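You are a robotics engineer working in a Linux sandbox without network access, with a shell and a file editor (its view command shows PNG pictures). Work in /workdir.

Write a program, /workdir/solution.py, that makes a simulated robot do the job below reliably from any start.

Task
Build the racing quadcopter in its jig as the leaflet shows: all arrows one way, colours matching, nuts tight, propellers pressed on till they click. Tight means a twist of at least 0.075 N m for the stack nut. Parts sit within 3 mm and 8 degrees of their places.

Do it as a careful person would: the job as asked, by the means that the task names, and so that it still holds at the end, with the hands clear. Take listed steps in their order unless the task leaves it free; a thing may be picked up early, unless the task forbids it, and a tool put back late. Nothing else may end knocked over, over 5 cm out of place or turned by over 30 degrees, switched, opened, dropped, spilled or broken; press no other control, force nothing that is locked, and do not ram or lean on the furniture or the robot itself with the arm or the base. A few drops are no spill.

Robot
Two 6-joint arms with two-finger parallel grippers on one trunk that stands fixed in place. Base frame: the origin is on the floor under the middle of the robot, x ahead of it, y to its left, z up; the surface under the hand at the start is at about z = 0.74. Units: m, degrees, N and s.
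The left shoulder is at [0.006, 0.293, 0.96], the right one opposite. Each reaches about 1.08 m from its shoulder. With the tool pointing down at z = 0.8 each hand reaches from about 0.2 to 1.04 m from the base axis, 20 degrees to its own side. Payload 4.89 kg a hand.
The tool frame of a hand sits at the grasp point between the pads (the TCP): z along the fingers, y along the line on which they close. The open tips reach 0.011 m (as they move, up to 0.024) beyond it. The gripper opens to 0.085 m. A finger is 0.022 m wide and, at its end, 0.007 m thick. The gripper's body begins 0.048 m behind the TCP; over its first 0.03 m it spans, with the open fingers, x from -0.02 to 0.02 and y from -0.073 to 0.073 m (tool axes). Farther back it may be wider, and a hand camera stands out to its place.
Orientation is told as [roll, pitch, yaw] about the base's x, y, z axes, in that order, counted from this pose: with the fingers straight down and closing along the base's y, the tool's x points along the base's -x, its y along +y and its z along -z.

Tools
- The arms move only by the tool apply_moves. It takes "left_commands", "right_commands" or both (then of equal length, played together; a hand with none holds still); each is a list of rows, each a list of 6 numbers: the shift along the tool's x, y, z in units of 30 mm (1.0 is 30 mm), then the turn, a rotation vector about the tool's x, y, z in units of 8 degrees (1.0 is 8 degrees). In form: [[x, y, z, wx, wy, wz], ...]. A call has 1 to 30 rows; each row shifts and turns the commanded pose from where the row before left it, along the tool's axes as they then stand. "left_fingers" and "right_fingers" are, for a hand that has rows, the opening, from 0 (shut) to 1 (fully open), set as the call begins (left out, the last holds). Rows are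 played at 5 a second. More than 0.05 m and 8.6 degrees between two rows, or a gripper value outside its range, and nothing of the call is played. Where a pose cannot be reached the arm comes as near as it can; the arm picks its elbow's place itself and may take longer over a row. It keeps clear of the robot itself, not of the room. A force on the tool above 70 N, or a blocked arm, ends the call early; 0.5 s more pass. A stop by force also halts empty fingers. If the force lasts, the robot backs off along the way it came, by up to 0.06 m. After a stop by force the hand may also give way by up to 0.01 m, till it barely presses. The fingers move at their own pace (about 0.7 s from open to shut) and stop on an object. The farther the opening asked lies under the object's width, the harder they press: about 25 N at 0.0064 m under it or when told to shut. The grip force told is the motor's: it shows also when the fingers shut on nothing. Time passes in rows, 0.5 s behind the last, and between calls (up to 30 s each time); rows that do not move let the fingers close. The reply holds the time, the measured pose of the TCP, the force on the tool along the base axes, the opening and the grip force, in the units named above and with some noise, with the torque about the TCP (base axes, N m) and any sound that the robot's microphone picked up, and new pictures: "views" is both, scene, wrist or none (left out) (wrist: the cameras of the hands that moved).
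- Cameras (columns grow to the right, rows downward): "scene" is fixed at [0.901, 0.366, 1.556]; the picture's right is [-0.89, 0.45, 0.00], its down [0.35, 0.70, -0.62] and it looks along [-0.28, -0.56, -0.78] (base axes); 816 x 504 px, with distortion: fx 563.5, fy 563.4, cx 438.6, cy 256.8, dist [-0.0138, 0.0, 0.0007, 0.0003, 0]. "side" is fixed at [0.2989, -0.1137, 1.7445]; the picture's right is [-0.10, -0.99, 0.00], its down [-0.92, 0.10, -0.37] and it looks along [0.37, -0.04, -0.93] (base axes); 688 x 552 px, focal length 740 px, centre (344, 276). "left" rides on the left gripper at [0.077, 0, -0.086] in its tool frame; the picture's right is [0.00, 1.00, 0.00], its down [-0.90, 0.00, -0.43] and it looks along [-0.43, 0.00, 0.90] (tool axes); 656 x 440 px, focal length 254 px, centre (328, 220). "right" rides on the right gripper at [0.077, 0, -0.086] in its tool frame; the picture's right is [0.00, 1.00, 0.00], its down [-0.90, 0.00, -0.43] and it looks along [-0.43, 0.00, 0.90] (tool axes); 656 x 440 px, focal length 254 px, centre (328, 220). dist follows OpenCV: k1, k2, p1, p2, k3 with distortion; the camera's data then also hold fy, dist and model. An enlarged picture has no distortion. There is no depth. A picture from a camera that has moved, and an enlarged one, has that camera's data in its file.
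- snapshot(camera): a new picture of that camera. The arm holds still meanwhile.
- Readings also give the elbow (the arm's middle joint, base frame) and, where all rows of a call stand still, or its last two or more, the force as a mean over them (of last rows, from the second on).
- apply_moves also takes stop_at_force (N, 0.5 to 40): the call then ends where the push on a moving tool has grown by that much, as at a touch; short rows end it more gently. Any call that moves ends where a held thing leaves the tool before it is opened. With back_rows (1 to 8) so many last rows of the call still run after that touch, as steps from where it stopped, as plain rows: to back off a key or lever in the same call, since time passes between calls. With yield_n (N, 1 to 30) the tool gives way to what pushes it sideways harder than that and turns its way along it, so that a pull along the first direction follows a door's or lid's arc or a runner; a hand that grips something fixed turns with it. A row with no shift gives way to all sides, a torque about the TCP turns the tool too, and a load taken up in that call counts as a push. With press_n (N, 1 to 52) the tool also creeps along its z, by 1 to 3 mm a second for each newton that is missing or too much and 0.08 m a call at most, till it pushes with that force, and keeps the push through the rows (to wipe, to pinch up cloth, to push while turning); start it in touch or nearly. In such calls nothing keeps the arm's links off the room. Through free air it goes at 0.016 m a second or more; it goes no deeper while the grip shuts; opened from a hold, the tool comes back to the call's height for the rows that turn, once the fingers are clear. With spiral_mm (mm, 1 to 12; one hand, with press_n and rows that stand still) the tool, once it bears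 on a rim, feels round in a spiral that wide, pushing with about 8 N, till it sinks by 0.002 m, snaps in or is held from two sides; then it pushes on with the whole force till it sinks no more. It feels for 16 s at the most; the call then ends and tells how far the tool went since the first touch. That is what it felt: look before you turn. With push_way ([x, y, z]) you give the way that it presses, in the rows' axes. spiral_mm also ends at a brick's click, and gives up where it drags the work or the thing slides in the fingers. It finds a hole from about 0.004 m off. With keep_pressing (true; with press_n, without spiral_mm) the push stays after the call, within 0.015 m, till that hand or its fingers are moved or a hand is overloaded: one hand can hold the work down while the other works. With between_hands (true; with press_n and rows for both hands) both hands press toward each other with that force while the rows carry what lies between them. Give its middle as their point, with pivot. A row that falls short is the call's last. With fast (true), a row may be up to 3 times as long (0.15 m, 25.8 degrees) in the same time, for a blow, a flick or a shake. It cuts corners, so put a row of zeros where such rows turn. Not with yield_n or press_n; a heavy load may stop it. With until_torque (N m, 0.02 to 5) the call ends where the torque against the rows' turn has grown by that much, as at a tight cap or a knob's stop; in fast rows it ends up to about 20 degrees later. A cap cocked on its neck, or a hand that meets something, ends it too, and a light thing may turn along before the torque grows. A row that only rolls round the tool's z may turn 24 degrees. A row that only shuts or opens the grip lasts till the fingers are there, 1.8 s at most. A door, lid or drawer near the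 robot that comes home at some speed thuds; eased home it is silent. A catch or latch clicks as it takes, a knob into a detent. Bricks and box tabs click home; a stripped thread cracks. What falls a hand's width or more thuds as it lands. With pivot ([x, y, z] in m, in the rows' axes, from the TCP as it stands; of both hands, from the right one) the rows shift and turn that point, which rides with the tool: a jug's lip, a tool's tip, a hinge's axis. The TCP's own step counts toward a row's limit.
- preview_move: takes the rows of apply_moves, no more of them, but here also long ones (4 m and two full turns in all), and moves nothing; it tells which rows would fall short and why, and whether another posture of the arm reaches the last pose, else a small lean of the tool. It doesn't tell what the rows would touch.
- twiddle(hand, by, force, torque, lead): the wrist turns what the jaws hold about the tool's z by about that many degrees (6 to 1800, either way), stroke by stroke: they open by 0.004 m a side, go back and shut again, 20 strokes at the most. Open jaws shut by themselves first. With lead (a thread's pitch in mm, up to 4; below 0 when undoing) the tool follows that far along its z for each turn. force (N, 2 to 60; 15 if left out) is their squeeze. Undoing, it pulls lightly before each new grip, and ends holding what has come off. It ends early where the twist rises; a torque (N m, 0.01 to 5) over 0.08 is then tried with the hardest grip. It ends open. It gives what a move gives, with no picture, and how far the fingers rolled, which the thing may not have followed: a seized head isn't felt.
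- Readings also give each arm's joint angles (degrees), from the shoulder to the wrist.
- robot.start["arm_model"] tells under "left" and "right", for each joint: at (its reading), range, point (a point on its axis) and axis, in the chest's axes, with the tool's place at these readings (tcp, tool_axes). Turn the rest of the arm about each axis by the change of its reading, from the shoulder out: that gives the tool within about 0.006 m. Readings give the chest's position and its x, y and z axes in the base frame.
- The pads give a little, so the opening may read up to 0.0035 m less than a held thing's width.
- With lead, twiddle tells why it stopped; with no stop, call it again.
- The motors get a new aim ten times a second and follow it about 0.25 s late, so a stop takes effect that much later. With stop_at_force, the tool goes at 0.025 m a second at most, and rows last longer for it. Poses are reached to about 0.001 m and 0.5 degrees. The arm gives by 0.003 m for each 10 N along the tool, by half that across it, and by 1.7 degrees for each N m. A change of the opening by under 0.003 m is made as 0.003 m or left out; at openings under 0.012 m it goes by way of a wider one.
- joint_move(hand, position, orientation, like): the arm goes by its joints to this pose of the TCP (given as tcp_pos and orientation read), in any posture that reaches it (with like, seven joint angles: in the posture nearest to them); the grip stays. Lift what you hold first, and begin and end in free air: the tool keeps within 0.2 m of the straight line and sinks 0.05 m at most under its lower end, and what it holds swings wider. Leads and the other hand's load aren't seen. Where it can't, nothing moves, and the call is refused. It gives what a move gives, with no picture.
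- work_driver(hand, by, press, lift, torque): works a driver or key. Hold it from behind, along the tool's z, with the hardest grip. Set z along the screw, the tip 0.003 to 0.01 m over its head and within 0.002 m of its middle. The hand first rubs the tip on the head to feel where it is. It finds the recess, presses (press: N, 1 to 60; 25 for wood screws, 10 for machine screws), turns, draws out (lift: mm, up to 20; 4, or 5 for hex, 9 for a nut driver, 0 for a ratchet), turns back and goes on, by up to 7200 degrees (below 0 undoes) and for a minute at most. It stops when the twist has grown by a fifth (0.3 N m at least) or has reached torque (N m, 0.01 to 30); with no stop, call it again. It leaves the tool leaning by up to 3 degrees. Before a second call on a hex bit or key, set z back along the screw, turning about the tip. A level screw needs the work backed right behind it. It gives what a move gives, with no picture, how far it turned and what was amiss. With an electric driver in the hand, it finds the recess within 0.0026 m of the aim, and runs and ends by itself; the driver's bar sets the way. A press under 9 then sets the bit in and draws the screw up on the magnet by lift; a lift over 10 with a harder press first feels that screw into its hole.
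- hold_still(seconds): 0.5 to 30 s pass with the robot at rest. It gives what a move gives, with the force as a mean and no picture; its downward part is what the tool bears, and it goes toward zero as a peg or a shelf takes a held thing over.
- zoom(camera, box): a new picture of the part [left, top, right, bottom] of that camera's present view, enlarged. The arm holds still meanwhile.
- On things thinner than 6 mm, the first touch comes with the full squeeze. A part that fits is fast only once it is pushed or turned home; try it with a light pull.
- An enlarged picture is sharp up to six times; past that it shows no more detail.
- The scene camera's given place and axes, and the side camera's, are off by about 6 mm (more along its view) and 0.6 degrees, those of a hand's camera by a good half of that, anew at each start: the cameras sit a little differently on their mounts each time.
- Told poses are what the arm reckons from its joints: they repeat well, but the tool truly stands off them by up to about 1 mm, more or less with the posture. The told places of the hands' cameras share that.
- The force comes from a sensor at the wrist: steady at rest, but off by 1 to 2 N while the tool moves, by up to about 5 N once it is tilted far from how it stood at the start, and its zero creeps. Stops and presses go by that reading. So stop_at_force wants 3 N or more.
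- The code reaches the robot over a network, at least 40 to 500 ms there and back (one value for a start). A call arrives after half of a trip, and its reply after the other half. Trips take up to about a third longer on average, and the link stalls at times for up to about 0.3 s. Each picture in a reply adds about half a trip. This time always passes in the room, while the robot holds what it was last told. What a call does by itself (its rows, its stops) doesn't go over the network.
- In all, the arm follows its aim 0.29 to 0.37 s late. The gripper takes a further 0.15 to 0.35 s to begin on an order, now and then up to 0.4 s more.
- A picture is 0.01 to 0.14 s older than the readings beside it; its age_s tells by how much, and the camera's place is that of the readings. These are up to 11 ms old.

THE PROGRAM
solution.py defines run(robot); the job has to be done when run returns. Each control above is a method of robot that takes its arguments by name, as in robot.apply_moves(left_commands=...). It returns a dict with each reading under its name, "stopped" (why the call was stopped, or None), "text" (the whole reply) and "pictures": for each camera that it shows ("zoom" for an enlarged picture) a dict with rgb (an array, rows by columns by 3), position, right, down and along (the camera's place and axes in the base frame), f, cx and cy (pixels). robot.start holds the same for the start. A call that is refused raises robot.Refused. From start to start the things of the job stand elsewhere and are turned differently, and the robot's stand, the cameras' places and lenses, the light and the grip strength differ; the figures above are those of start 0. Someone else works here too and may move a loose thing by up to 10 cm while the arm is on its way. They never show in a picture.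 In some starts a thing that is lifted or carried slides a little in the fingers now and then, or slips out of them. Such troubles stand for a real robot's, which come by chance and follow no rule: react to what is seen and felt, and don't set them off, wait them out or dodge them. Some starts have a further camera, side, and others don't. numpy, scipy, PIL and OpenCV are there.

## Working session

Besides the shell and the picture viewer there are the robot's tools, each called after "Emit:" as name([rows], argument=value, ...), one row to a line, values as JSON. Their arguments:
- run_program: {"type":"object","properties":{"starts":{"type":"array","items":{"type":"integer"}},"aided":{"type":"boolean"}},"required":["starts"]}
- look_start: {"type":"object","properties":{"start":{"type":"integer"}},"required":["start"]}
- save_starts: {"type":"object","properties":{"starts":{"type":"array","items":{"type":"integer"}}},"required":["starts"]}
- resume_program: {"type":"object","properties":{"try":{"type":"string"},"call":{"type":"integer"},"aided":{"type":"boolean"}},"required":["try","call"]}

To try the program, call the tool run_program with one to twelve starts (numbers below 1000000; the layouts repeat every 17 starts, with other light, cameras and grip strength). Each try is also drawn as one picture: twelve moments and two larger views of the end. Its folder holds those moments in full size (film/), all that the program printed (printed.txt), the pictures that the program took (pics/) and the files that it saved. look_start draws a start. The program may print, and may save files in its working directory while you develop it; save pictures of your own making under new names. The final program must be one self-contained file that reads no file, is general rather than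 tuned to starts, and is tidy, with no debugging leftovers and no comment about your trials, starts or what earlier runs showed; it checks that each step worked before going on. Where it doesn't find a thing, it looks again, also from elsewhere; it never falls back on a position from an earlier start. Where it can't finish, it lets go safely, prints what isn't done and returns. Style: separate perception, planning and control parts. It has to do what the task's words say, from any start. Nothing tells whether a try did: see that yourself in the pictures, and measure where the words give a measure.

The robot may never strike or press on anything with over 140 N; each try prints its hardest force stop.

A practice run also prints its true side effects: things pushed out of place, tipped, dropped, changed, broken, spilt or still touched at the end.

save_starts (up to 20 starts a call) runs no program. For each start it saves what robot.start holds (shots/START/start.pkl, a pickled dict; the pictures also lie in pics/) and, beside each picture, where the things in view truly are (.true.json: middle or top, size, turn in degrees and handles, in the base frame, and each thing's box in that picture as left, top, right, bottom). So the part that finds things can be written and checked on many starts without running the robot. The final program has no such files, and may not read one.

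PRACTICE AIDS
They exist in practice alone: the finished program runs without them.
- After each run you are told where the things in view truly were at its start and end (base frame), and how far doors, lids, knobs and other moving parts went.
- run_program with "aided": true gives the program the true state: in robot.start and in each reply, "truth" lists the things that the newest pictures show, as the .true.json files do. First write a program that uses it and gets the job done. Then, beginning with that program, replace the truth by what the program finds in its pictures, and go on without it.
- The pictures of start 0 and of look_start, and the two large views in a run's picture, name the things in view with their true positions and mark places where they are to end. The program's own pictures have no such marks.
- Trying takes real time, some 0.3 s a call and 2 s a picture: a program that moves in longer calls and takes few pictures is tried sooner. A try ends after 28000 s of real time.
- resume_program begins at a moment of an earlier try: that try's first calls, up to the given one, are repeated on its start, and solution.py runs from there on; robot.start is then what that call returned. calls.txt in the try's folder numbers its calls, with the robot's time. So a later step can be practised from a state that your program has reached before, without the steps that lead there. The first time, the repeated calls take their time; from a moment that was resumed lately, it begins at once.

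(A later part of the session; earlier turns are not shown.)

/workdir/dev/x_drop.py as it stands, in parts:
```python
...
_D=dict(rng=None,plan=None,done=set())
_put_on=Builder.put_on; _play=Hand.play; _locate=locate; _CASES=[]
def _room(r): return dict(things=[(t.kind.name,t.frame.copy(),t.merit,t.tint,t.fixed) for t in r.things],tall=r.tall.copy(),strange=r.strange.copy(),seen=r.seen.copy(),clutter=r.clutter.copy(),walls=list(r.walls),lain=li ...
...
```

```bash
cd /workdir && tail -8 runs/024_start18/printed.txt; for s in 18 21 22 23; do grep -E "^(DROP|SLIP|LOCATE|ODD|RESCUE|CASE|PLAN)" runs/024_start$s/trace.txt | cut -c1-200; done
```

```text
DROP bottom plate 0.78
SLIP bottom plate [738.86, -169.9, 786.85, -101.72, 0.37, -0.18]
CASE bottom plate 0
CASE bottom plate 1
CASE bottom plate 2
CASE bottom plate 3
CASE bottom plate 4
CASE bottom plate 5
CASE bottom plate 6
CASE bottom plate 7
CASE bottom plate 8
CASE bottom plate 9
CASE bottom plate 10
CASE bottom plate 11
CASE bottom plate 12
CASE bottom plate 13
CASE bottom plate 14
CASE bottom plate 15
CASE bottom plate 16
CASE bottom plate 17
CASE bottom plate 18
CASE bottom plate 19
CASE bottom plate 20
CASE bottom plate 21
CASE bottom plate 22
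CASE bottom plate 23
CASE bottom plate 24
CASE bottom plate 25
CASE bottom plate 26
CASE bottom plate 27
CASE bottom plate 28
CASE bottom plate 29
CASE bottom plate 30
CASE bottom plate 31
CASE bottom plate 32
CASE bottom plate 33
CASE bottom plate 34
CASE bottom plate 35
CASE bottom plate 36
CASE bottom plate 37
CASE bottom plate 38
CASE bottom plate 39
CASE bottom plate 40
CASE bottom plate 41
CASE bottom plate 42
CASE bottom plate 43
CASE bottom plate 44
CASE bottom plate 45
CASE bottom plate 46
CASE bottom plate 47
CASE bottom plate 48
CASE bottom plate 49
CASE bottom plate 50
CASE bottom plate 51
CASE bottom plate 52
CASE bottom plate 53
CASE bottom plate 54
CASE bottom plate 55
CASE bottom plate 56
CASE bottom plate 57
CASE bottom plate 58
CASE bottom plate 59
CASE bottom plate 60
CASE bottom plate 61
CASE bottom plate 62
CASE bottom plate 63
CASE bottom plate 64
CASE bottom plate 65
CASE bottom plate 66
CASE bottom plate 67
CASE bottom plate 68
CASE bottom plate 69
CASE bottom plate 70
CASE bottom plate 71
CASE bottom plate 72
CASE bottom plate 73
CASE bottom plate 74
CASE bottom plate 75
CASE bottom plate 76
CASE bottom plate 77
CASE bottom plate 78
CASE bottom plate 79
CASE bottom plate 80
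CASE bottom plate 81
CASE bottom plate 82
CASE bottom plate 83
CASE bottom plate 84
CASE bottom plate 85
CASE bottom plate 86
CASE bottom plate 87
CASE bottom plate 88
CASE bottom plate 89
CASE bottom plate 90
CASE bottom plate 91
CASE bottom plate 92
CASE bottom plate 93
CASE bottom plate 94
CASE bottom plate 95
CASE bottom plate 96
CASE bottom plate 97
CASE bottom plate 98
CASE bottom plate 99
CASE bottom plate 100
CASE bottom plate 101
CASE bottom plate 102
CASE bottom plate 103
CASE bottom plate 104
CASE bottom plate 105
CASE bottom plate 106
CASE bottom plate 107
CASE bottom plate 108
CASE bottom plate 109
CASE bottom plate 110
CASE bottom plate 111
CASE bottom plate 112
CASE bottom plate 113
CASE bottom plate 114
CASE bottom plate 115
CASE bottom plate 116
CASE bottom plate 117
CASE bottom plate 118
CASE bottom plate 119
CASE bottom plate 120
CASE bottom plate 121
CASE bottom plate 122
CASE bottom plate 123
CASE bottom plate 124
CASE bottom plate 125
CASE bottom plate 126
CASE bottom plate 127
CASE bottom plate 128
CASE bottom plate 129
CASE bottom plate 130
CASE bottom plate 131
CASE bottom plate 132
CASE bottom plate 133
CASE bottom plate 134
CASE bottom plate 135
CASE bottom plate 136
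CASE bottom plate 137
CASE bottom plate 138
CASE bottom plate 139
CASE bottom plate 140
CASE bottom plate 141
CASE bottom plate 142
CASE bottom plate 143
CASE bottom plate 144
CASE bottom plate 145
CASE bottom plate 146
CASE bottom plate 147
CASE bottom plate 148
CASE bottom plate 149
CASE bottom plate 150
CASE bottom plate 151
CASE bottom plate 152
CASE bottom plate 153
CASE bottom plate 154
CASE bottom plate 155
CASE bottom plate 156
CASE bottom plate 157
CASE bottom plate 158
CASE bottom plate 159
CASE bottom plate 160
CASE bottom plate 161
CASE bottom plate 162
CASE bottom plate 163
CASE bottom plate 164
CASE bottom plate 165
CASE bottom plate 166
CASE bottom plate 167
CASE bottom plate 168
CASE bottom plate 169
CASE bottom plate 170
CASE bottom plate 171
CASE bottom plate 172
CASE bottom plate 173
CASE bottom plate 174
CASE bottom plate 175
CASE bottom plate 176
CASE bottom plate 177
CASE bottom plate 178
CASE bottom plate 179
CASE bottom plate 180
CASE bottom plate 181
CASE bottom plate 182
CASE bottom plate 183
CASE bottom plate 184
CASE bottom plate 185
CASE bottom plate 186
CASE bottom plate 187
CASE bottom plate 188
CASE bottom plate 189
CASE bottom plate 190
CASE bottom plate 191
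CASE bottom plate 192
CASE bottom plate 193
CASE bottom plate 194
CASE bottom plate 195
CASE bottom plate 196
CASE bottom plate 197
CASE bottom plate 198
CASE bottom plate 199
CASE bottom plate 200
CASE bottom plate 201
CASE bottom plate 202
CASE bottom plate 203
CASE bottom plate 204
CASE bottom plate 205
CASE bottom plate 206
CASE bottom plate 207
CASE bottom plate 208
CASE bottom plate 209
CASE bottom plate 210
CASE bottom plate 211
CASE bottom plate 212
CASE bottom plate 213
CASE bottom plate 214
CASE bottom plate 215
CASE bottom plate 216
CASE bottom plate 217
CASE bottom plate 218
CASE bottom plate 219
CASE bottom plate 220
CASE bottom plate 221
CASE bottom plate 222
CASE bottom plate 223
CASE bottom plate 224
CASE bottom plate 225
CASE bottom plate 226
CASE bottom plate 227
CASE bottom plate 228
CASE bottom plate 229
CASE bottom plate 230
CASE bottom plate 231
CASE bottom plate 232
CASE bottom plate 233
CASE bottom plate 234
CASE bottom plate 235
CASE bottom plate 236
CASE bottom plate 237
CASE bottom plate 238
CASE bottom plate 239
CASE bottom plate 240
CASE bottom plate 241
CASE bottom plate 242
CASE bottom plate 243
CASE bottom plate 244
CASE bottom plate 245
CASE bottom plate 246
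CASE bottom plate 247
CASE bottom plate 248
CASE bottom plate 249
CASE bottom plate 250
CASE bottom plate 251
CASE bottom plate 252
CASE bottom plate 253
CASE bottom plate 254
CASE bottom plate 255
CASE bottom plate 256
CASE bottom plate 257
CASE bottom plate 258
CASE bottom plate 259
CASE bottom plate 260
CASE bottom plate 261
CASE bottom plate 262
CASE bottom plate 263
CASE bottom plate 264
CASE bottom plate 265
CASE bottom plate 266
CASE bottom plate 267
CASE bottom plate 268
CASE bottom plate 269
CASE bottom plate 270
CASE bottom plate 271
CASE bottom plate 272
CASE bottom plate 273
CASE bottom plate 274
CASE bottom plate 275
CASE bottom plate 276
CASE bottom plate 277
CASE bottom plate 278
CASE bottom plate 279
CASE bottom plate 280
CASE bottom plate 281
CASE bottom plate 282
CASE bottom plate 283
CASE bottom plate 284
CASE bottom plate 285
CASE bottom plate 286
CASE bottom plate 287
CASE bottom plate 288
CASE bottom plate 289
CASE bottom plate 290
CASE bottom plate 291
CASE bottom plate 292
CASE bottom plate 293
CASE bottom plate 294
CASE bottom plate 295
CASE bottom plate 296
CASE bottom plate 297
CASE bottom plate 298
CASE bottom plate 299
CASE bottom plate 300
CASE bottom plate 301
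CASE bottom plate 302
CASE bottom plate 303
CASE bottom plate 304
CASE bottom plate 305
CASE bottom plate 306
CASE bottom plate 307
CASE bottom plate 308
CASE bottom plate 309
CASE bottom plate 310
CASE bottom plate 311
CASE bottom plate 312
CASE bottom plate 313
CASE bottom plate 314
CASE bottom plate 315
CASE bottom plate 316
CASE bottom plate 317
CASE bottom plate 318
CASE bottom plate 319
CASE bottom plate 320
CASE bottom plate 321
CASE bottom plate 322
CASE bottom plate 323
CASE bottom plate 324
CASE bottom plate 325
CASE bottom plate 326
CASE bottom plate 327
CASE bottom plate 328
CASE bottom plate 329
CASE bottom plate 330
CASE bottom plate 331
CASE bottom plate 332
CASE bottom plate 333
CASE bottom plate 334
CASE bottom plate 335
CASE bottom plate 336
CASE bottom plate 337
CASE bottom plate 338
CASE bottom plate 339
CASE bottom plate 340
CASE bottom plate 341
CASE bottom plate 342
CASE bottom plate 343
CASE bottom plate 344
CASE bottom plate 345
CASE bottom plate 346
CASE bottom plate 347
CASE bottom plate 348
CASE bottom plate 349
CASE bottom plate 350
CASE bottom plate 351
CASE bottom plate 352
CASE bottom plate 353
CASE bottom plate 354
CASE bottom plate 355
CASE bottom plate 356
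CASE bottom plate 357
CASE bottom plate 358
CASE bottom plate 359
CASE bottom plate 360
CASE bottom plate 361
CASE bottom plate 362
CASE bottom plate 363
CASE bottom plate 364
CASE bottom plate 365
CASE bottom plate 366
CASE bottom plate 367
CASE bottom plate 368
CASE bottom plate 369
CASE bottom plate 370
CASE bottom plate 371
CASE bottom plate 372
CASE bottom plate 373
CASE bottom plate 374
CASE bottom plate 375
CASE bottom plate 376
CASE bottom plate 377
CASE bottom plate 378
CASE bottom plate 379
CASE bottom plate 380
CASE bottom plate 381
CASE bottom plate 382
CASE bottom plate 383
CASE bottom plate 384
CASE bottom plate 385
CASE bottom plate 386
CASE bottom plate 387
CASE bottom plate 388
CASE bottom plate 389
CASE bottom plate 390
CASE bottom plate 391
CASE bottom plate 392
CASE bottom plate 393
CASE bottom plate 394
CASE bottom plate 395
CASE bottom plate 396
CASE bottom plate 397
CASE bottom plate 398
CASE bottom plate 399
CASE bottom plate 400
CASE bottom plate 401
CASE bottom plate 402
CASE bottom plate 403
CASE bottom plate 404
CASE bottom plate 405
CASE bottom plate 406
CASE bottom plate 407
CASE bottom plate 408
CASE bottom plate 409
CASE bottom plate 410
CASE bottom plate 411
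CASE bottom plate 412
CASE bottom plate 413
CASE bottom plate 414
CASE bottom plate 415
CASE bottom plate 416
CASE bottom plate 417
CASE bottom plate 418
CASE bottom plate 419
CASE bottom plate 420
CASE bottom plate 421
CASE bottom plate 422
CASE bottom plate 423
CASE bottom plate 424
CASE bottom plate 425
CASE bottom plate 426
CASE bottom plate 427
CASE bottom plate 428
CASE bottom plate 429
CASE bottom plate 430
CASE bottom plate 431
CASE bottom plate 432
CASE bottom plate 433
CASE bottom plate 434
CASE bottom plate 435
CASE bottom plate 436
CASE bottom plate 437
CASE bottom plate 438
CASE bottom plate 439
CASE bottom plate 440
CASE bottom plate 441
CASE bottom plate 442
CASE bottom plate 443
CASE bottom plate 444
CASE bottom plate 445
CASE bottom plate 446
CASE bottom plate 447
CASE bottom plate 448
CASE bottom plate 449
CASE bottom plate 450
CASE bottom plate 451
CASE bottom plate 452
CASE bottom plate 453
CASE bottom plate 454
CASE bottom plate 455
CASE bottom plate 456
CASE bottom plate 457
CASE bottom plate 458
CASE bottom plate 459
CASE bottom plate 460
CASE bottom plate 461
CASE bottom plate 462
CASE bottom plate 463
CASE bottom plate 464
CASE bottom plate 465
CASE bottom plate 466
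CASE bottom plate 467
CASE bottom plate 468
CASE bottom plate 469
CASE bottom plate 470
CASE bottom plate 471
CASE bottom plate 472
CASE bottom plate 473
CASE bottom plate 474
CASE bottom plate 475
CASE bottom plate 476
CASE bottom plate 477
CASE bottom plate 478
CASE bottom plate 479
CASE bottom plate 480
CASE bottom plate 481
CASE bottom plate 482
CASE bottom plate 483
CASE bottom plate 484
CASE bottom plate 485
CASE bottom plate 486
CASE bottom plate 487
CASE bottom plate 488
CASE bottom plate 489
CASE bottom plate 490
CASE bottom plate 491
CASE bottom plate 492
CASE bottom plate 493
CASE bottom plate 494
CASE bottom plate 495
CASE bottom plate 496
CASE bottom plate 497
CASE bottom plate 498
CASE bottom plate 499
CASE bottom plate 500
CASE bottom plate 501
CASE bottom plate 502
CASE bottom plate 503
CASE bottom plate 504
CASE bottom plate 505
CASE bottom plate 506
CASE bottom plate 507
CASE bottom plate 508
CASE bottom plate 509
CASE bottom plate 510
CASE bottom plate 511
CASE bottom plate 512
CASE bottom plate 513
CASE bottom plate 514
CASE bottom plate 515
CASE bottom plate 516
CASE bottom plate 517
CASE bottom plate 518
CASE bottom plate 519
CASE bottom plate 520
CASE bottom plate 521
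CASE bottom plate 522
CASE bottom plate 523
CASE bottom plate 524
CASE bottom plate 525
CASE bottom plate 526
CASE bottom plate 527
CASE bottom plate 528
CASE bottom plate 529
CASE bottom plate 530
CASE bottom plate 531
CASE bottom plate 532
CASE bottom plate 533
CASE bottom plate 534
CASE bottom plate 535
CASE bottom plate 536
CASE bottom plate 537
CASE bottom plate 538
CASE bottom plate 539
CASE bottom plate 540
CASE bottom plate 541
CASE bottom plate 542
CASE bottom plate 543
CASE bottom plate 544
CASE bottom plate 545
CASE bottom plate 546
CASE bottom plate 547
CASE bottom plate 548
CASE bottom plate 549
CASE bottom plate 550
CASE bottom plate 551
CASE bottom plate 552
CASE bottom plate 553
CASE bottom plate 554
CASE bottom plate 555
CASE bottom plate 556
CASE bottom plate 557
CASE bottom plate 558
CASE bottom plate 559
CASE bottom plate 560
CASE bottom plate 561
CASE bottom plate 562
CASE bottom plate 563
CASE bottom plate 564
CASE bottom plate 565
CASE bottom plate 566
CASE bottom plate 567
CASE bottom plate 568
CASE bottom plate 569
CASE bottom plate 570
CASE bottom plate 571
CASE bottom plate 572
CASE bottom plate 573
CASE bottom plate 574
CASE bottom plate 575
CASE bottom plate 576
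CASE bottom plate 577
CASE bottom plate 578
CASE bottom plate 579
CASE bottom plate 580
CASE bottom plate 581
CASE bottom plate 582
CASE bottom plate 583
CASE bottom plate 584
CASE bottom plate 585
CASE bottom plate 586
CASE bottom plate 587
CASE bottom plate 588
CASE bottom plate 589
CASE bottom plate 590
CASE bottom plate 591
CASE bottom plate 592
CASE bottom plate 593
CASE bottom plate 594
CASE bottom plate 595
CASE bottom plate 596
CASE bottom plate 597
CASE bottom plate 598
CASE bottom plate 599
CASE bottom plate 600
CASE bottom plate 601
CASE bottom plate 602
CASE bottom plate 603
CASE bottom plate 604
CASE bottom plate 605
CASE bottom plate 606
CASE bottom plate 607
CASE bottom plate 608
CASE bottom plate 609
CASE bottom plate 610
CASE bottom plate 611
CASE bottom plate 612
CASE bottom plate 613
CASE bottom plate 614
CASE bottom plate 615
CASE bottom plate 616
CASE bottom plate 617
CASE bottom plate 618
CASE bottom plate 619
CASE bottom plate 620
CASE bottom plate 621
CASE bottom plate 622
CASE bottom plate 623
CASE bottom plate 624
CASE bottom plate 625
CASE bottom plate 626
CASE bottom plate 627
CASE bottom plate 628
CASE bottom plate 629
CASE bottom plate 630
CASE bottom plate 631
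CASE bottom plate 632
CASE bottom plate 633
CASE bottom plate 634
CASE bottom plate 635
CASE bottom plate 636
CASE bottom plate 637
CASE bottom plate 638
CASE bottom plate 639
CASE bottom plate 640
CASE bottom plate 641
CASE bottom plate 642
CASE bottom plate 643
CASE bottom plate 644
CASE bottom plate 645
CASE bottom plate 646
CASE bottom plate 647
CASE bottom plate 648
CASE bottom plate 649
CASE bottom plate 650
CASE bottom plate 651
CASE bottom plate 652
CASE bottom plate 653
CASE bottom plate 654
CASE bottom plate 655
CASE bottom plate 656
CASE bottom plate 657
CASE bottom plate 658
CASE bottom plate 659
CASE bottom plate 660
CASE bottom plate 661
CASE bottom plate 662
CASE bottom plate 663
CASE bottom plate 664
CASE bottom plate 665
CASE bottom plate 666
CASE bottom plate 667
CASE bottom plate 668
CASE bottom plate 669
CASE bottom plate 670
CASE bottom plate 671
CASE bottom plate 672
CASE bottom plate 673
CASE bottom plate 674
CASE bottom plate 675
CASE bottom plate 676
CASE bottom plate 677
CASE bottom plate 678
CASE bottom plate 679
CASE bottom plate 680
CASE bottom plate 681
CASE bottom plate 682
< truncated lines 686-3272 >
...tom plate 306
CASE bottom plate 307
CASE bottom plate 308
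CASE bottom plate 309
CASE bottom plate 310
CASE bottom plate 311
CASE bottom plate 312
CASE bottom plate 313
CASE bottom plate 314
CASE bottom plate 315
CASE bottom plate 316
CASE bottom plate 317
CASE bottom plate 318
CASE bottom plate 319
CASE bottom plate 320
CASE bottom plate 321
CASE bottom plate 322
CASE bottom plate 323
CASE bottom plate 324
CASE bottom plate 325
CASE bottom plate 326
CASE bottom plate 327
CASE bottom plate 328
CASE bottom plate 329
CASE bottom plate 330
CASE bottom plate 331
CASE bottom plate 332
CASE bottom plate 333
CASE bottom plate 334
CASE bottom plate 335
CASE bottom plate 336
CASE bottom plate 337
CASE bottom plate 338
CASE bottom plate 339
CASE bottom plate 340
CASE bottom plate 341
CASE bottom plate 342
CASE bottom plate 343
CASE bottom plate 344
CASE bottom plate 345
CASE bottom plate 346
CASE bottom plate 347
CASE bottom plate 348
CASE bottom plate 349
CASE bottom plate 350
CASE bottom plate 351
CASE bottom plate 352
CASE bottom plate 353
CASE bottom plate 354
CASE bottom plate 355
CASE bottom plate 356
CASE bottom plate 357
CASE bottom plate 358
CASE bottom plate 359
CASE bottom plate 360
CASE bottom plate 361
CASE bottom plate 362
CASE bottom plate 363
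CASE bottom plate 364
CASE bottom plate 365
CASE bottom plate 366
CASE bottom plate 367
CASE bottom plate 368
CASE bottom plate 369
CASE bottom plate 370
CASE bottom plate 371
CASE bottom plate 372
CASE bottom plate 373
CASE bottom plate 374
CASE bottom plate 375
CASE bottom plate 376
CASE bottom plate 377
CASE bottom plate 378
CASE bottom plate 379
CASE bottom plate 380
CASE bottom plate 381
CASE bottom plate 382
CASE bottom plate 383
CASE bottom plate 384
CASE bottom plate 385
CASE bottom plate 386
CASE bottom plate 387
CASE bottom plate 388
CASE bottom plate 389
CASE bottom plate 390
CASE bottom plate 391
CASE bottom plate 392
CASE bottom plate 393
CASE bottom plate 394
CASE bottom plate 395
CASE bottom plate 396
CASE bottom plate 397
CASE bottom plate 398
CASE bottom plate 399
CASE bottom plate 400
CASE bottom plate 401
CASE bottom plate 402
CASE bottom plate 403
CASE bottom plate 404
CASE bottom plate 405
CASE bottom plate 406
CASE bottom plate 407
CASE bottom plate 408
CASE bottom plate 409
CASE bottom plate 410
CASE bottom plate 411
CASE bottom plate 412
CASE bottom plate 413
CASE bottom plate 414
CASE bottom plate 415
CASE bottom plate 416
CASE bottom plate 417
CASE bottom plate 418
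CASE bottom plate 419
CASE bottom plate 420
CASE bottom plate 421
CASE bottom plate 422
CASE bottom plate 423
CASE bottom plate 424
CASE bottom plate 425
CASE bottom plate 426
CASE bottom plate 427
CASE bottom plate 428
CASE bottom plate 429
CASE bottom plate 430
CASE bottom plate 431
CASE bottom plate 432
CASE bottom plate 433
CASE bottom plate 434
CASE bottom plate 435
CASE bottom plate 436
CASE bottom plate 437
CASE bottom plate 438
CASE bottom plate 439
CASE bottom plate 440
CASE bottom plate 441
CASE bottom plate 442
CASE bottom plate 443
CASE bottom plate 444
CASE bottom plate 445
CASE bottom plate 446
CASE bottom plate 447
CASE bottom plate 448
CASE bottom plate 449
CASE bottom plate 450
CASE bottom plate 451
CASE bottom plate 452
CASE bottom plate 453
CASE bottom plate 454
CASE bottom plate 455
CASE bottom plate 456
CASE bottom plate 457
CASE bottom plate 458
CASE bottom plate 459
CASE bottom plate 460
CASE bottom plate 461
CASE bottom plate 462
CASE bottom plate 463
CASE bottom plate 464
CASE bottom plate 465
CASE bottom plate 466
CASE bottom plate 467
CASE bottom plate 468
CASE bottom plate 469
CASE bottom plate 470
CASE bottom plate 471
CASE bottom plate 472
CASE bottom plate 473
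CASE bottom plate 474
CASE bottom plate 475
CASE bottom plate 476
CASE bottom plate 477
CASE bottom plate 478
CASE bottom plate 479
CASE bottom plate 480
CASE bottom plate 481
CASE bottom plate 482
CASE bottom plate 483
CASE bottom plate 484
CASE bottom plate 485
CASE bottom plate 486
CASE bottom plate 487
CASE bottom plate 488
CASE bottom plate 489
CASE bottom plate 490
CASE bottom plate 491
CASE bottom plate 492
CASE bottom plate 493
CASE bottom plate 494
CASE bottom plate 495
CASE bottom plate 496
CASE bottom plate 497
CASE bottom plate 498
CASE bottom plate 499
CASE bottom plate 500
CASE bottom plate 501
CASE bottom plate 502
CASE bottom plate 503
CASE bottom plate 504
CASE bottom plate 505
CASE bottom plate 506
CASE bottom plate 507
CASE bottom plate 508
CASE bottom plate 509
CASE bottom plate 510
CASE bottom plate 511
CASE bottom plate 512
CASE bottom plate 513
CASE bottom plate 514
CASE bottom plate 515
CASE bottom plate 516
CASE bottom plate 517
CASE bottom plate 518
CASE bottom plate 519
CASE bottom plate 520
CASE bottom plate 521
CASE bottom plate 522
CASE bottom plate 523
CASE bottom plate 524
CASE bottom plate 525
CASE bottom plate 526
CASE bottom plate 527
CASE bottom plate 528
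CASE bottom plate 529
CASE bottom plate 530
CASE bottom plate 531
CASE bottom plate 532
CASE bottom plate 533
CASE bottom plate 534
CASE bottom plate 535
CASE bottom plate 536
CASE bottom plate 537
CASE bottom plate 538
CASE bottom plate 539
CASE bottom plate 540
CASE bottom plate 541
CASE bottom plate 542
CASE bottom plate 543
CASE bottom plate 544
CASE bottom plate 545
CASE bottom plate 546
CASE bottom plate 547
CASE bottom plate 548
CASE bottom plate 549
CASE bottom plate 550
CASE bottom plate 551
CASE bottom plate 552
CASE bottom plate 553
CASE bottom plate 554
CASE bottom plate 555
CASE bottom plate 556
CASE bottom plate 557
CASE bottom plate 558
CASE bottom plate 559
CASE bottom plate 560
CASE bottom plate 561
CASE bottom plate 562
CASE bottom plate 563
CASE bottom plate 564
CASE bottom plate 565
CASE bottom plate 566
CASE bottom plate 567
CASE bottom plate 568
CASE bottom plate 569
CASE bottom plate 570
CASE bottom plate 571
CASE bottom plate 572
CASE bottom plate 573
CASE bottom plate 574
CASE bottom plate 575
CASE bottom plate 576
CASE bottom plate 577
CASE bottom plate 578
CASE bottom plate 579
CASE bottom plate 580
CASE bottom plate 581
CASE bottom plate 582
CASE bottom plate 583
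CASE bottom plate 584
CASE bottom plate 585
CASE bottom plate 586
CASE bottom plate 587
CASE bottom plate 588
CASE bottom plate 589
CASE bottom plate 590
CASE bottom plate 591
CASE bottom plate 592
CASE bottom plate 593
CASE bottom plate 594
CASE bottom plate 595
CASE bottom plate 596
CASE bottom plate 597
CASE bottom plate 598
CASE bottom plate 599
CASE bottom plate 600
CASE bottom plate 601
CASE bottom plate 602
CASE bottom plate 603
CASE bottom plate 604
CASE bottom plate 605
CASE bottom plate 606
CASE bottom plate 607
CASE bottom plate 608
CASE bottom plate 609
CASE bottom plate 610
CASE bottom plate 611
CASE bottom plate 612
CASE bottom plate 613
CASE bottom plate 614
CASE bottom plate 615
CASE bottom plate 616
CASE bottom plate 617
CASE bottom plate 618
CASE bottom plate 619
CASE bottom plate 620
CASE bottom plate 621
CASE bottom plate 622
CASE bottom plate 623
CASE bottom plate 624
CASE bottom plate 625
CASE bottom plate 626
CASE bottom plate 627
CASE bottom plate 628
CASE bottom plate 629
CASE bottom plate 630
CASE bottom plate 631
CASE bottom plate 632
CASE bottom plate 633
CASE bottom plate 634
CASE bottom plate 635
CASE bottom plate 636
CASE bottom plate 637
CASE bottom plate 638
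CASE bottom plate 639
CASE bottom plate 640
CASE bottom plate 641
CASE bottom plate 642
CASE bottom plate 643
CASE bottom plate 644
CASE bottom plate 645
CASE bottom plate 646
CASE bottom plate 647
CASE bottom plate 648
CASE bottom plate 649
CASE bottom plate 650
CASE bottom plate 651
CASE bottom plate 652
CASE bottom plate 653
CASE bottom plate 654
CASE bottom plate 655
CASE bottom plate 656
CASE bottom plate 657
CASE bottom plate 658
CASE bottom plate 659
CASE bottom plate 660
CASE bottom plate 661
CASE bottom plate 662
CASE bottom plate 663
CASE bottom plate 664
CASE bottom plate 665
CASE bottom plate 666
CASE bottom plate 667
CASE bottom plate 668
CASE bottom plate 669
CASE bottom plate 670
CASE bottom plate 671
CASE bottom plate 672
CASE bottom plate 673
CASE bottom plate 674
CASE bottom plate 675
CASE bottom plate 676
CASE bottom plate 677
CASE bottom plate 678
CASE bottom plate 679
CASE bottom plate 680
CASE bottom plate 681
CASE bottom plate 682
CASE bottom plate 683
CASE bottom plate 684
CASE bottom plate 685
CASE bottom plate 686
CASE bottom plate 687
CASE bottom plate 688
CASE bottom plate 689
CASE bottom plate 690
CASE bottom plate 691
CASE bottom plate 692
CASE bottom plate 693
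CASE bottom plate 694
CASE bottom plate 695
CASE bottom plate 696
CASE bottom plate 697
CASE bottom plate 698
CASE bottom plate 699
CASE bottom plate 700
CASE bottom plate 701
CASE bottom plate 702
CASE bottom plate 703
CASE bottom plate 704
CASE bottom plate 705
CASE bottom plate 706
CASE bottom plate 707
CASE bottom plate 708
CASE bottom plate 709
CASE bottom plate 710
CASE bottom plate 711
CASE bottom plate 712
CASE bottom plate 713
CASE bottom plate 714
CASE bottom plate 715
CASE bottom plate 716
CASE bottom plate 717
CASE bottom plate 718
CASE bottom plate 719
CASE bottom plate 720
CASE bottom plate 721
CASE bottom plate 722
CASE bottom plate 723
CASE bottom plate 724
CASE bottom plate 725
CASE bottom plate 726
CASE bottom plate 727
CASE bottom plate 728
CASE bottom plate 729
CASE bottom plate 730
CASE bottom plate 731
CASE bottom plate 732
CASE bottom plate 733
CASE bottom plate 734
CASE bottom plate 735
CASE bottom plate 736
CASE bottom plate 737
CASE bottom plate 738
CASE bottom plate 739
CASE bottom plate 740
CASE bottom plate 741
CASE bottom plate 742
CASE bottom plate 743
CASE bottom plate 744
CASE bottom plate 745
CASE bottom plate 746
CASE bottom plate 747
CASE bottom plate 748
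CASE bottom plate 749
CASE bottom plate 750
CASE bottom plate 751
CASE bottom plate 752
CASE bottom plate 753
CASE bottom plate 754
CASE bottom plate 755
CASE bottom plate 756
CASE bottom plate 757
CASE bottom plate 758
CASE bottom plate 759
CASE bottom plate 760
CASE bottom plate 761
CASE bottom plate 762
CASE bottom plate 763
CASE bottom plate 764
CASE bottom plate 765
CASE bottom plate 766
CASE bottom plate 767
CASE bottom plate 768
CASE bottom plate 769
CASE bottom plate 770
CASE bottom plate 771
CASE bottom plate 772
CASE bottom plate 773
CASE bottom plate 774
CASE bottom plate 775
CASE bottom plate 776
CASE bottom plate 777
CASE bottom plate 778
CASE bottom plate 779
CASE bottom plate 780
CASE bottom plate 781
CASE bottom plate 782
CASE bottom plate 783
CASE bottom plate 784
CASE bottom plate 785
CASE bottom plate 786
CASE bottom plate 787
CASE bottom plate 788
CASE bottom plate 789
CASE bottom plate 790
CASE bottom plate 791
CASE bottom plate 792
CASE bottom plate 793
CASE bottom plate 794
CASE bottom plate 795
CASE bottom plate 796
CASE bottom plate 797
CASE bottom plate 798
CASE bottom plate 799
CASE bottom plate 800
CASE bottom plate 801
CASE bottom plate 802
CASE bottom plate 803
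CASE bottom plate 804
CASE bottom plate 805
CASE bottom plate 806
CASE bottom plate 807
CASE bottom plate 808
CASE bottom plate 809
CASE bottom plate 810
CASE bottom plate 811
CASE bottom plate 812
CASE bottom plate 813
CASE bottom plate 814
CASE bottom plate 815
CASE bottom plate 816
CASE bottom plate 817
CASE bottom plate 818
CASE bottom plate 819
CASE bottom plate 820
CASE bottom plate 821
CASE bottom plate 822
CASE bottom plate 823
CASE bottom plate 824
CASE bottom plate 825
CASE bottom plate 826
CASE bottom plate 827
CASE bottom plate 828
CASE bottom plate 829
CASE bottom plate 830
CASE bottom plate 831
CASE bottom plate 832
CASE bottom plate 833
CASE bottom plate 834
CASE bottom plate 835
CASE bottom plate 836
CASE bottom plate 837
CASE bottom plate 838
CASE bottom plate 839
CASE bottom plate 840
CASE bottom plate 841
CASE bottom plate 842
CASE bottom plate 843
CASE bottom plate 844
CASE bottom plate 845
CASE bottom plate 846
CASE bottom plate 847
CASE bottom plate 848
CASE bottom plate 849
CASE bottom plate 850
CASE bottom plate 851
CASE bottom plate 852
CASE bottom plate 853
CASE bottom plate 854
CASE bottom plate 855
CASE bottom plate 856
CASE bottom plate 857
CASE bottom plate 858
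CASE bottom plate 859
CASE bottom plate 860
CASE bottom plate 861
CASE bottom plate 862
CASE bottom plate 863
CASE bottom plate 864
CASE bottom plate 865
CASE bottom plate 866
CASE bottom plate 867
CASE bottom plate 868
CASE bottom plate 869
CASE bottom plate 870
CASE bottom plate 871
CASE bottom plate 872
CASE bottom plate 873
CASE bottom plate 874
CASE bottom plate 875
CASE bottom plate 876
CASE bottom plate 877
CASE bottom plate 878
CASE bottom plate 879
CASE bottom plate 880
CASE bottom plate 881
CASE bottom plate 882
CASE bottom plate 883
CASE bottom plate 884
CASE bottom plate 885
CASE bottom plate 886
CASE bottom plate 887
CASE bottom plate 888
CASE bottom plate 889
CASE bottom plate 890
CASE bottom plate 891
CASE bottom plate 892
CASE bottom plate 893
CASE bottom plate 894
CASE bottom plate 895
CASE bottom plate 896
CASE bottom plate 897
CASE bottom plate 898
CASE bottom plate 899
CASE bottom plate 900
CASE bottom plate 901
CASE bottom plate 902
CASE bottom plate 903
CASE bottom plate 904
CASE bottom plate 905
CASE bottom plate 906
CASE bottom plate 907
CASE bottom plate 908
CASE bottom plate 909
CASE bottom plate 910
CASE bottom plate 911
CASE bottom plate 912
CASE bottom plate 913
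CASE bottom plate 914
CASE bottom plate 915
CASE bottom plate 916
CASE bottom plate 917
CASE bottom plate 918
CASE bottom plate 919
CASE bottom plate 920
CASE bottom plate 921
CASE bottom plate 922
CASE bottom plate 923
CASE bottom plate 924
CASE bottom plate 925
CASE bottom plate 926
CASE bottom plate 927
CASE bottom plate 928
CASE bottom plate 929
CASE bottom plate 930
CASE bottom plate 931
CASE bottom plate 932
CASE bottom plate 933
CASE bottom plate 934
CASE bottom plate 935
CASE bottom plate 936
CASE bottom plate 937
CASE bottom plate 938
CASE bottom plate 939
CASE bottom plate 940
CASE bottom plate 941
CASE bottom plate 942
CASE bottom plate 943
CASE bottom plate 944
CASE bottom plate 945
CASE bottom plate 946
CASE bottom plate 947
CASE bottom plate 948
CASE bottom plate 949
CASE bottom plate 950
CASE bottom plate 951
CASE bottom plate 952
CASE bottom plate 953
CASE bottom plate 954
CASE bottom plate 955
CASE bottom plate 956
CASE bottom plate 957
CASE bottom plate 958
CASE bottom plate 959
CASE bottom plate 960
CASE bottom plate 961
CASE bottom plate 962
CASE bottom plate 963
CASE bottom plate 964
CASE bottom plate 965
CASE bottom plate 966
CASE bottom plate 967
CASE bottom plate 968
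CASE bottom plate 969
CASE bottom plate 970
CASE bottom plate 971
CASE bottom plate 972
CASE bottom plate 973
CASE bottom plate 974
CASE bottom plate 975
CASE bottom plate 976
CASE bottom plate 977
CASE bottom plate 978
CASE bottom plate 979
CASE bottom plate 980
CASE bottom plate 981
CASE bottom plate 982
CASE bottom plate 983
CASE bottom plate 984
CASE bottom plate 985
CASE bottom plate 986
CASE bottom plate 987
```

```bash
cd /workdir && sed -i 's/; _locate=locate; _CASES=\[\]$//; /^def _room/d' dev/x_drop.py && head -5 dev/x_drop.py && cat > dev/ev.sh <<'E'
#!/bin/bash
# ev.sh RUN_START [max]: the notable events of a try
grep -nE "^(DROP|SLIP|LOCATE|ODD|RESCUE|real)|heard: th|^SEAT.*share 0.[0-5]|^HELD.*share 0.[0-6]" /workdir/runs/$1/trace.txt | grep -v "^[0-9]*:  #" | sed -e 's/\.[0-9]*\([],]\)/\1/g; s/, /,/g; s/ sup .*//; s/ filled / f /; s/ edges / e /; s/ before / b /;s/ share / s /' | cut -c1-130 | head -${2:-60}
tail -3 /workdir/runs/$1/printed.txt 2>/dev/null | cut -c1-200
E
chmod +x dev/ev.sh; python3 dev/build.py dev/trace.py dev/x_cases.py dev/x_drop.py
```

```text
# practice only: lets parts fall at random moments of their carry
_P_DROP=0.5
_D=dict(rng=None,plan=None,done=set())
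_put_on=Builder.put_on; _play=Hand.play
def _put(self,seat,turn):
built 2486 lines
```

Emit:
run_program(starts=[18,21,22,23])

```text
start 18: the program ran to its end; ended at 164 s after 82 calls; force stops 0; side effects: none; picture: runs/025_start18/film.png
truly, at the start (base frame, m): bottom plate middle [0.884, -0.107, 0.766], turned -96.0 degrees; motor arm middle [0.564, 0.095, 0.755], turned -77.0 degrees; spacer sleeve middle [0.659, 0.242, 0.746], turned 144.0 degrees; motor arm middle [0.849, 0.163, 0.755], turned -174.0 degrees; spacer sleeve middle [0.634, -0.007, 0.746], turned -85.0 degrees; motor arm middle [0.935, 0.064, 0.755], turned -64.0 degrees; spacer sleeve middle [0.701, 0.027, 0.746], turned -37.0 degrees; motor arm middle [0.802, -0.022, 0.755], turned -70.0 degrees; spacer sleeve middle [0.639, -0.037, 0.746], turned 121.0 degrees; speed controller middle [0.878, -0.219, 0.744], turned -103.0 degrees; flight controller middle [0.573, -0.286, 0.746], turned -39.0 degrees; top plate middle [0.786, -0.434, 0.747], turned 79.0 degrees; push-on propeller middle [0.81, -0.322, 0.746], turned -59.0 degrees; stack nut middle [0.565, -0.142, 0.746], turned -52.0 degrees; push-on propeller middle [0.495, -0.429, 0.746], turned -172.0 degrees; stack nut middle [0.693, -0.32, 0.746], turned -59.0 degrees
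truly, at the end (base frame, m): bottom plate middle [0.884, -0.107, 0.766], turned -96.0 degrees; motor arm middle [0.564, 0.095, 0.755], turned -77.0 degrees; spacer sleeve middle [0.659, 0.242, 0.746], turned 144.0 degrees; motor arm middle [0.849, 0.163, 0.755], turned -174.0 degrees; spacer sleeve middle [0.634, -0.007, 0.746], turned -85.0 degrees; motor arm middle [0.935, 0.064, 0.755], turned -64.0 degrees; spacer sleeve middle [0.701, 0.027, 0.746], turned -37.0 degrees; motor arm middle [0.802, -0.022, 0.755], turned -70.0 degrees; spacer sleeve middle [0.639, -0.037, 0.746], turned 121.0 degrees; speed controller middle [0.878, -0.219, 0.744], turned -103.0 degrees; flight controller middle [0.573, -0.286, 0.746], turned -39.0 degrees; top plate middle [0.786, -0.434, 0.747], turned 79.0 degrees; push-on propeller middle [0.81, -0.322, 0.746], turned -59.0 degrees; stack nut middle [0.565, -0.142, 0.746], turned -52.0 degrees; push-on propeller middle [0.495, -0.429, 0.746], turned -172.0 degrees; stack nut middle [0.693, -0.32, 0.746], turned -59.0 degrees
Stopped, because no way was found to take up a fallen bottom plate. Not fitted: bottom plate, red motor arm, blue motor arm, red motor arm, blue motor arm, speed controller, spacer sleeve, spacer sleeve, spacer sleeve, spacer sleeve, flight controller, top plate, stack nut, stack nut, stack nut, stack nut, red propeller, blue propeller, red propeller, blue propeller.

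start 21: the program ran to its end; ended at 2199 s after 870 calls; force stops 0; side effects: none; picture: runs/025_start21/film.png
truly, at the start (base frame, m): bottom plate middle [0.812, -0.059, 0.766], turned -89.0 degrees; motor arm middle [0.893, 0.091, 0.755], turned 144.0 degrees; spacer sleeve middle [0.798, -0.227, 0.746], turned 19.0 degrees; motor arm middle [0.605, 0.072, 0.755], turned 91.0 degrees; spacer sleeve middle [0.697, 0.095, 0.746], turned 160.0 degrees; motor arm middle [0.441, 0.035, 0.755], turned 111.0 degrees; spacer sleeve middle [0.757, -0.257, 0.746], turned 15.0 degrees; motor arm middle [0.787, 0.113, 0.755], turned 76.0 degrees; spacer sleeve middle [0.684, 0.233, 0.746], turned -80.0 degrees; speed controller middle [0.773, -0.585, 0.744], turned 116.0 degrees; flight controller middle [0.685, -0.376, 0.746], turned -83.0 degrees; top plate middle [0.783, -0.339, 0.747], turned -107.0 degrees; push-on propeller middle [0.638, -0.297, 0.746], turned 74.0 degrees; stack nut middle [0.737, -0.013, 0.746], turned -19.0 degrees; push-on propeller middle [0.45, -0.166, 0.746], turned -12.0 degrees; stack nut middle [0.766, -0.225, 0.746], turned -167.0 degrees
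truly, at the end (base frame, m): bottom plate middle [0.664, -0.184, 0.788], turned -101.0 degrees; motor arm middle [0.63, -0.128, 0.78], turned 122.0 degrees; spacer sleeve middle [0.68, -0.205, 0.784], turned 21.0 degrees; motor arm middle [0.612, -0.216, 0.78], turned -147.0 degrees; spacer sleeve middle [0.641, -0.197, 0.784], turned 121.0 degrees; motor arm middle [0.699, -0.235, 0.78], turned -58.0 degrees; spacer sleeve middle [0.688, -0.166, 0.784], turned -112.0 degrees; motor arm middle [0.717, -0.147, 0.78], turned 33.0 degrees; spacer sleeve middle [0.649, -0.158, 0.784], turned -108.0 degrees; speed controller middle [0.665, -0.181, 0.774], turned -102.0 degrees; flight controller middle [0.665, -0.181, 0.796], turned -101.0 degrees; top plate middle [0.665, -0.182, 0.799], turned -101.0 degrees; push-on propeller middle [0.623, -0.324, 0.748], turned 145.0 degrees; stack nut middle [0.68, -0.205, 0.814], turned 71.0 degrees; push-on propeller middle [0.573, -0.242, 0.795], turned 33.0 degrees; stack nut middle [0.688, -0.166, 0.814], turned -158.0 degrees
Stopped, because no way was found to take up a fallen red propeller. Not fitted: red propeller, blue propeller.

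start 22: the program ran to its end; ended at 2427 s after 806 calls; force stops 0; side effects: none; picture: runs/025_start22/film.png
truly, at the start (base frame, m): bottom plate middle [0.882, -0.218, 0.766], turned -109.0 degrees; motor arm middle [0.745, 0.101, 0.755], turned 11.0 degrees; spacer sleeve middle [0.789, -0.029, 0.746], turned -163.0 degrees; motor arm middle [0.518, -0.078, 0.755], turned 173.0 degrees; spacer sleeve middle [0.522, -0.353, 0.746], turned 123.0 degrees; motor arm middle [0.929, -0.044, 0.755], turned -48.0 degrees; spacer sleeve middle [0.588, -0.262, 0.746], turned 91.0 degrees; motor arm middle [0.691, -0.111, 0.755], turned 162.0 degrees; spacer sleeve middle [0.595, -0.146, 0.746], turned -133.0 degrees; speed controller middle [0.88, -0.333, 0.744], turned -114.0 degrees; flight controller middle [0.824, -0.442, 0.746], turned -95.0 degrees; top plate middle [0.547, -0.44, 0.747], turned -17.0 degrees; push-on propeller middle [0.633, -0.584, 0.746], turned -3.0 degrees; stack nut middle [0.554, -0.246, 0.746], turned 171.0 degrees; push-on propeller middle [0.485, -0.59, 0.746], turned 31.0 degrees; stack nut middle [0.711, -0.392, 0.746], turned 139.0 degrees
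truly, at the end (base frame, m): bottom plate middle [0.714, -0.284, 0.788], turned -101.0 degrees; motor arm middle [0.749, -0.335, 0.78], turned -58.0 degrees; spacer sleeve middle [0.739, -0.266, 0.784], turned -172.0 degrees; motor arm middle [0.662, -0.316, 0.78], turned -147.0 degrees; spacer sleeve middle [0.7, -0.258, 0.784], turned 143.0 degrees; motor arm middle [0.682, -0.227, 0.78], turned 120.0 degrees; spacer sleeve middle [0.731, -0.305, 0.784], turned 95.0 degrees; motor arm middle [0.768, -0.246, 0.78], turned 34.0 degrees; spacer sleeve middle [0.692, -0.297, 0.784], turned -144.0 degrees; speed controller middle [0.715, -0.281, 0.774], turned -101.0 degrees; flight controller middle [0.715, -0.281, 0.796], turned -101.0 degrees; top plate middle [0.715, -0.281, 0.799], turned -101.0 degrees; push-on propeller middle [0.658, -0.187, 0.795], turned 120.0 degrees; stack nut middle [0.73, -0.305, 0.814], turned 163.0 degrees; push-on propeller middle [0.623, -0.341, 0.795], turned 33.0 degrees; stack nut middle [0.738, -0.265, 0.814], turned 160.0 degrees

start 23: the program ran to its end; ended at 2299 s after 837 calls; force stops 0; side effects: none; picture: runs/025_start23/film.png
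truly, at the start (base frame, m): bottom plate middle [0.822, -0.196, 0.766], turned -97.0 degrees; motor arm middle [0.497, 0.218, 0.755], turned 51.0 degrees; spacer sleeve middle [0.604, 0.116, 0.746], turned 170.0 degrees; motor arm middle [0.718, 0.101, 0.755], turned 78.0 degrees; spacer sleeve middle [0.957, 0.043, 0.746], turned 178.0 degrees; motor arm middle [0.896, 0.174, 0.755], turned -44.0 degrees; spacer sleeve middle [0.545, -0.032, 0.746], turned 163.0 degrees; motor arm middle [0.79, 0.138, 0.755], turned 81.0 degrees; spacer sleeve middle [0.555, 0.07, 0.746], turned -35.0 degrees; speed controller middle [0.684, -0.388, 0.744], turned 157.0 degrees; flight controller middle [0.638, -0.038, 0.746], turned -116.0 degrees; top plate middle [0.512, -0.566, 0.747], turned 14.0 degrees; push-on propeller middle [0.547, -0.324, 0.746], turned 172.0 degrees; stack nut middle [0.483, -0.111, 0.746], turned -53.0 degrees; push-on propeller middle [0.465, -0.447, 0.746], turned -110.0 degrees; stack nut middle [0.49, -0.066, 0.746], turned -125.0 degrees
truly, at the end (base frame, m): bottom plate middle [0.664, -0.184, 0.788], turned -101.0 degrees; motor arm middle [0.7, -0.235, 0.78], turned -57.0 degrees; spacer sleeve middle [0.649, -0.158, 0.784], turned 152.0 degrees; motor arm middle [0.612, -0.216, 0.78], turned -147.0 degrees; spacer sleeve middle [0.688, -0.166, 0.784], turned 167.0 degrees; motor arm middle [0.632, -0.127, 0.78], turned 120.0 degrees; spacer sleeve middle [0.681, -0.205, 0.784], turned 55.0 degrees; motor arm middle [0.719, -0.148, 0.78], turned 30.0 degrees; spacer sleeve middle [0.642, -0.197, 0.784], turned -60.0 degrees; speed controller middle [0.665, -0.181, 0.774], turned -101.0 degrees; flight controller middle [0.665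, -0.181, 0.796], turned -101.0 degrees; top plate middle [0.665, -0.181, 0.799], turned -101.0 degrees; push-on propeller middle [0.725, -0.274, 0.795], turned -58.0 degrees; stack nut middle [0.649, -0.158, 0.814], turned -60.0 degrees; push-on propeller middle [0.573, -0.241, 0.795], turned -147.0 degrees; stack nut middle [0.641, -0.197, 0.814], turned -138.0 degrees
```

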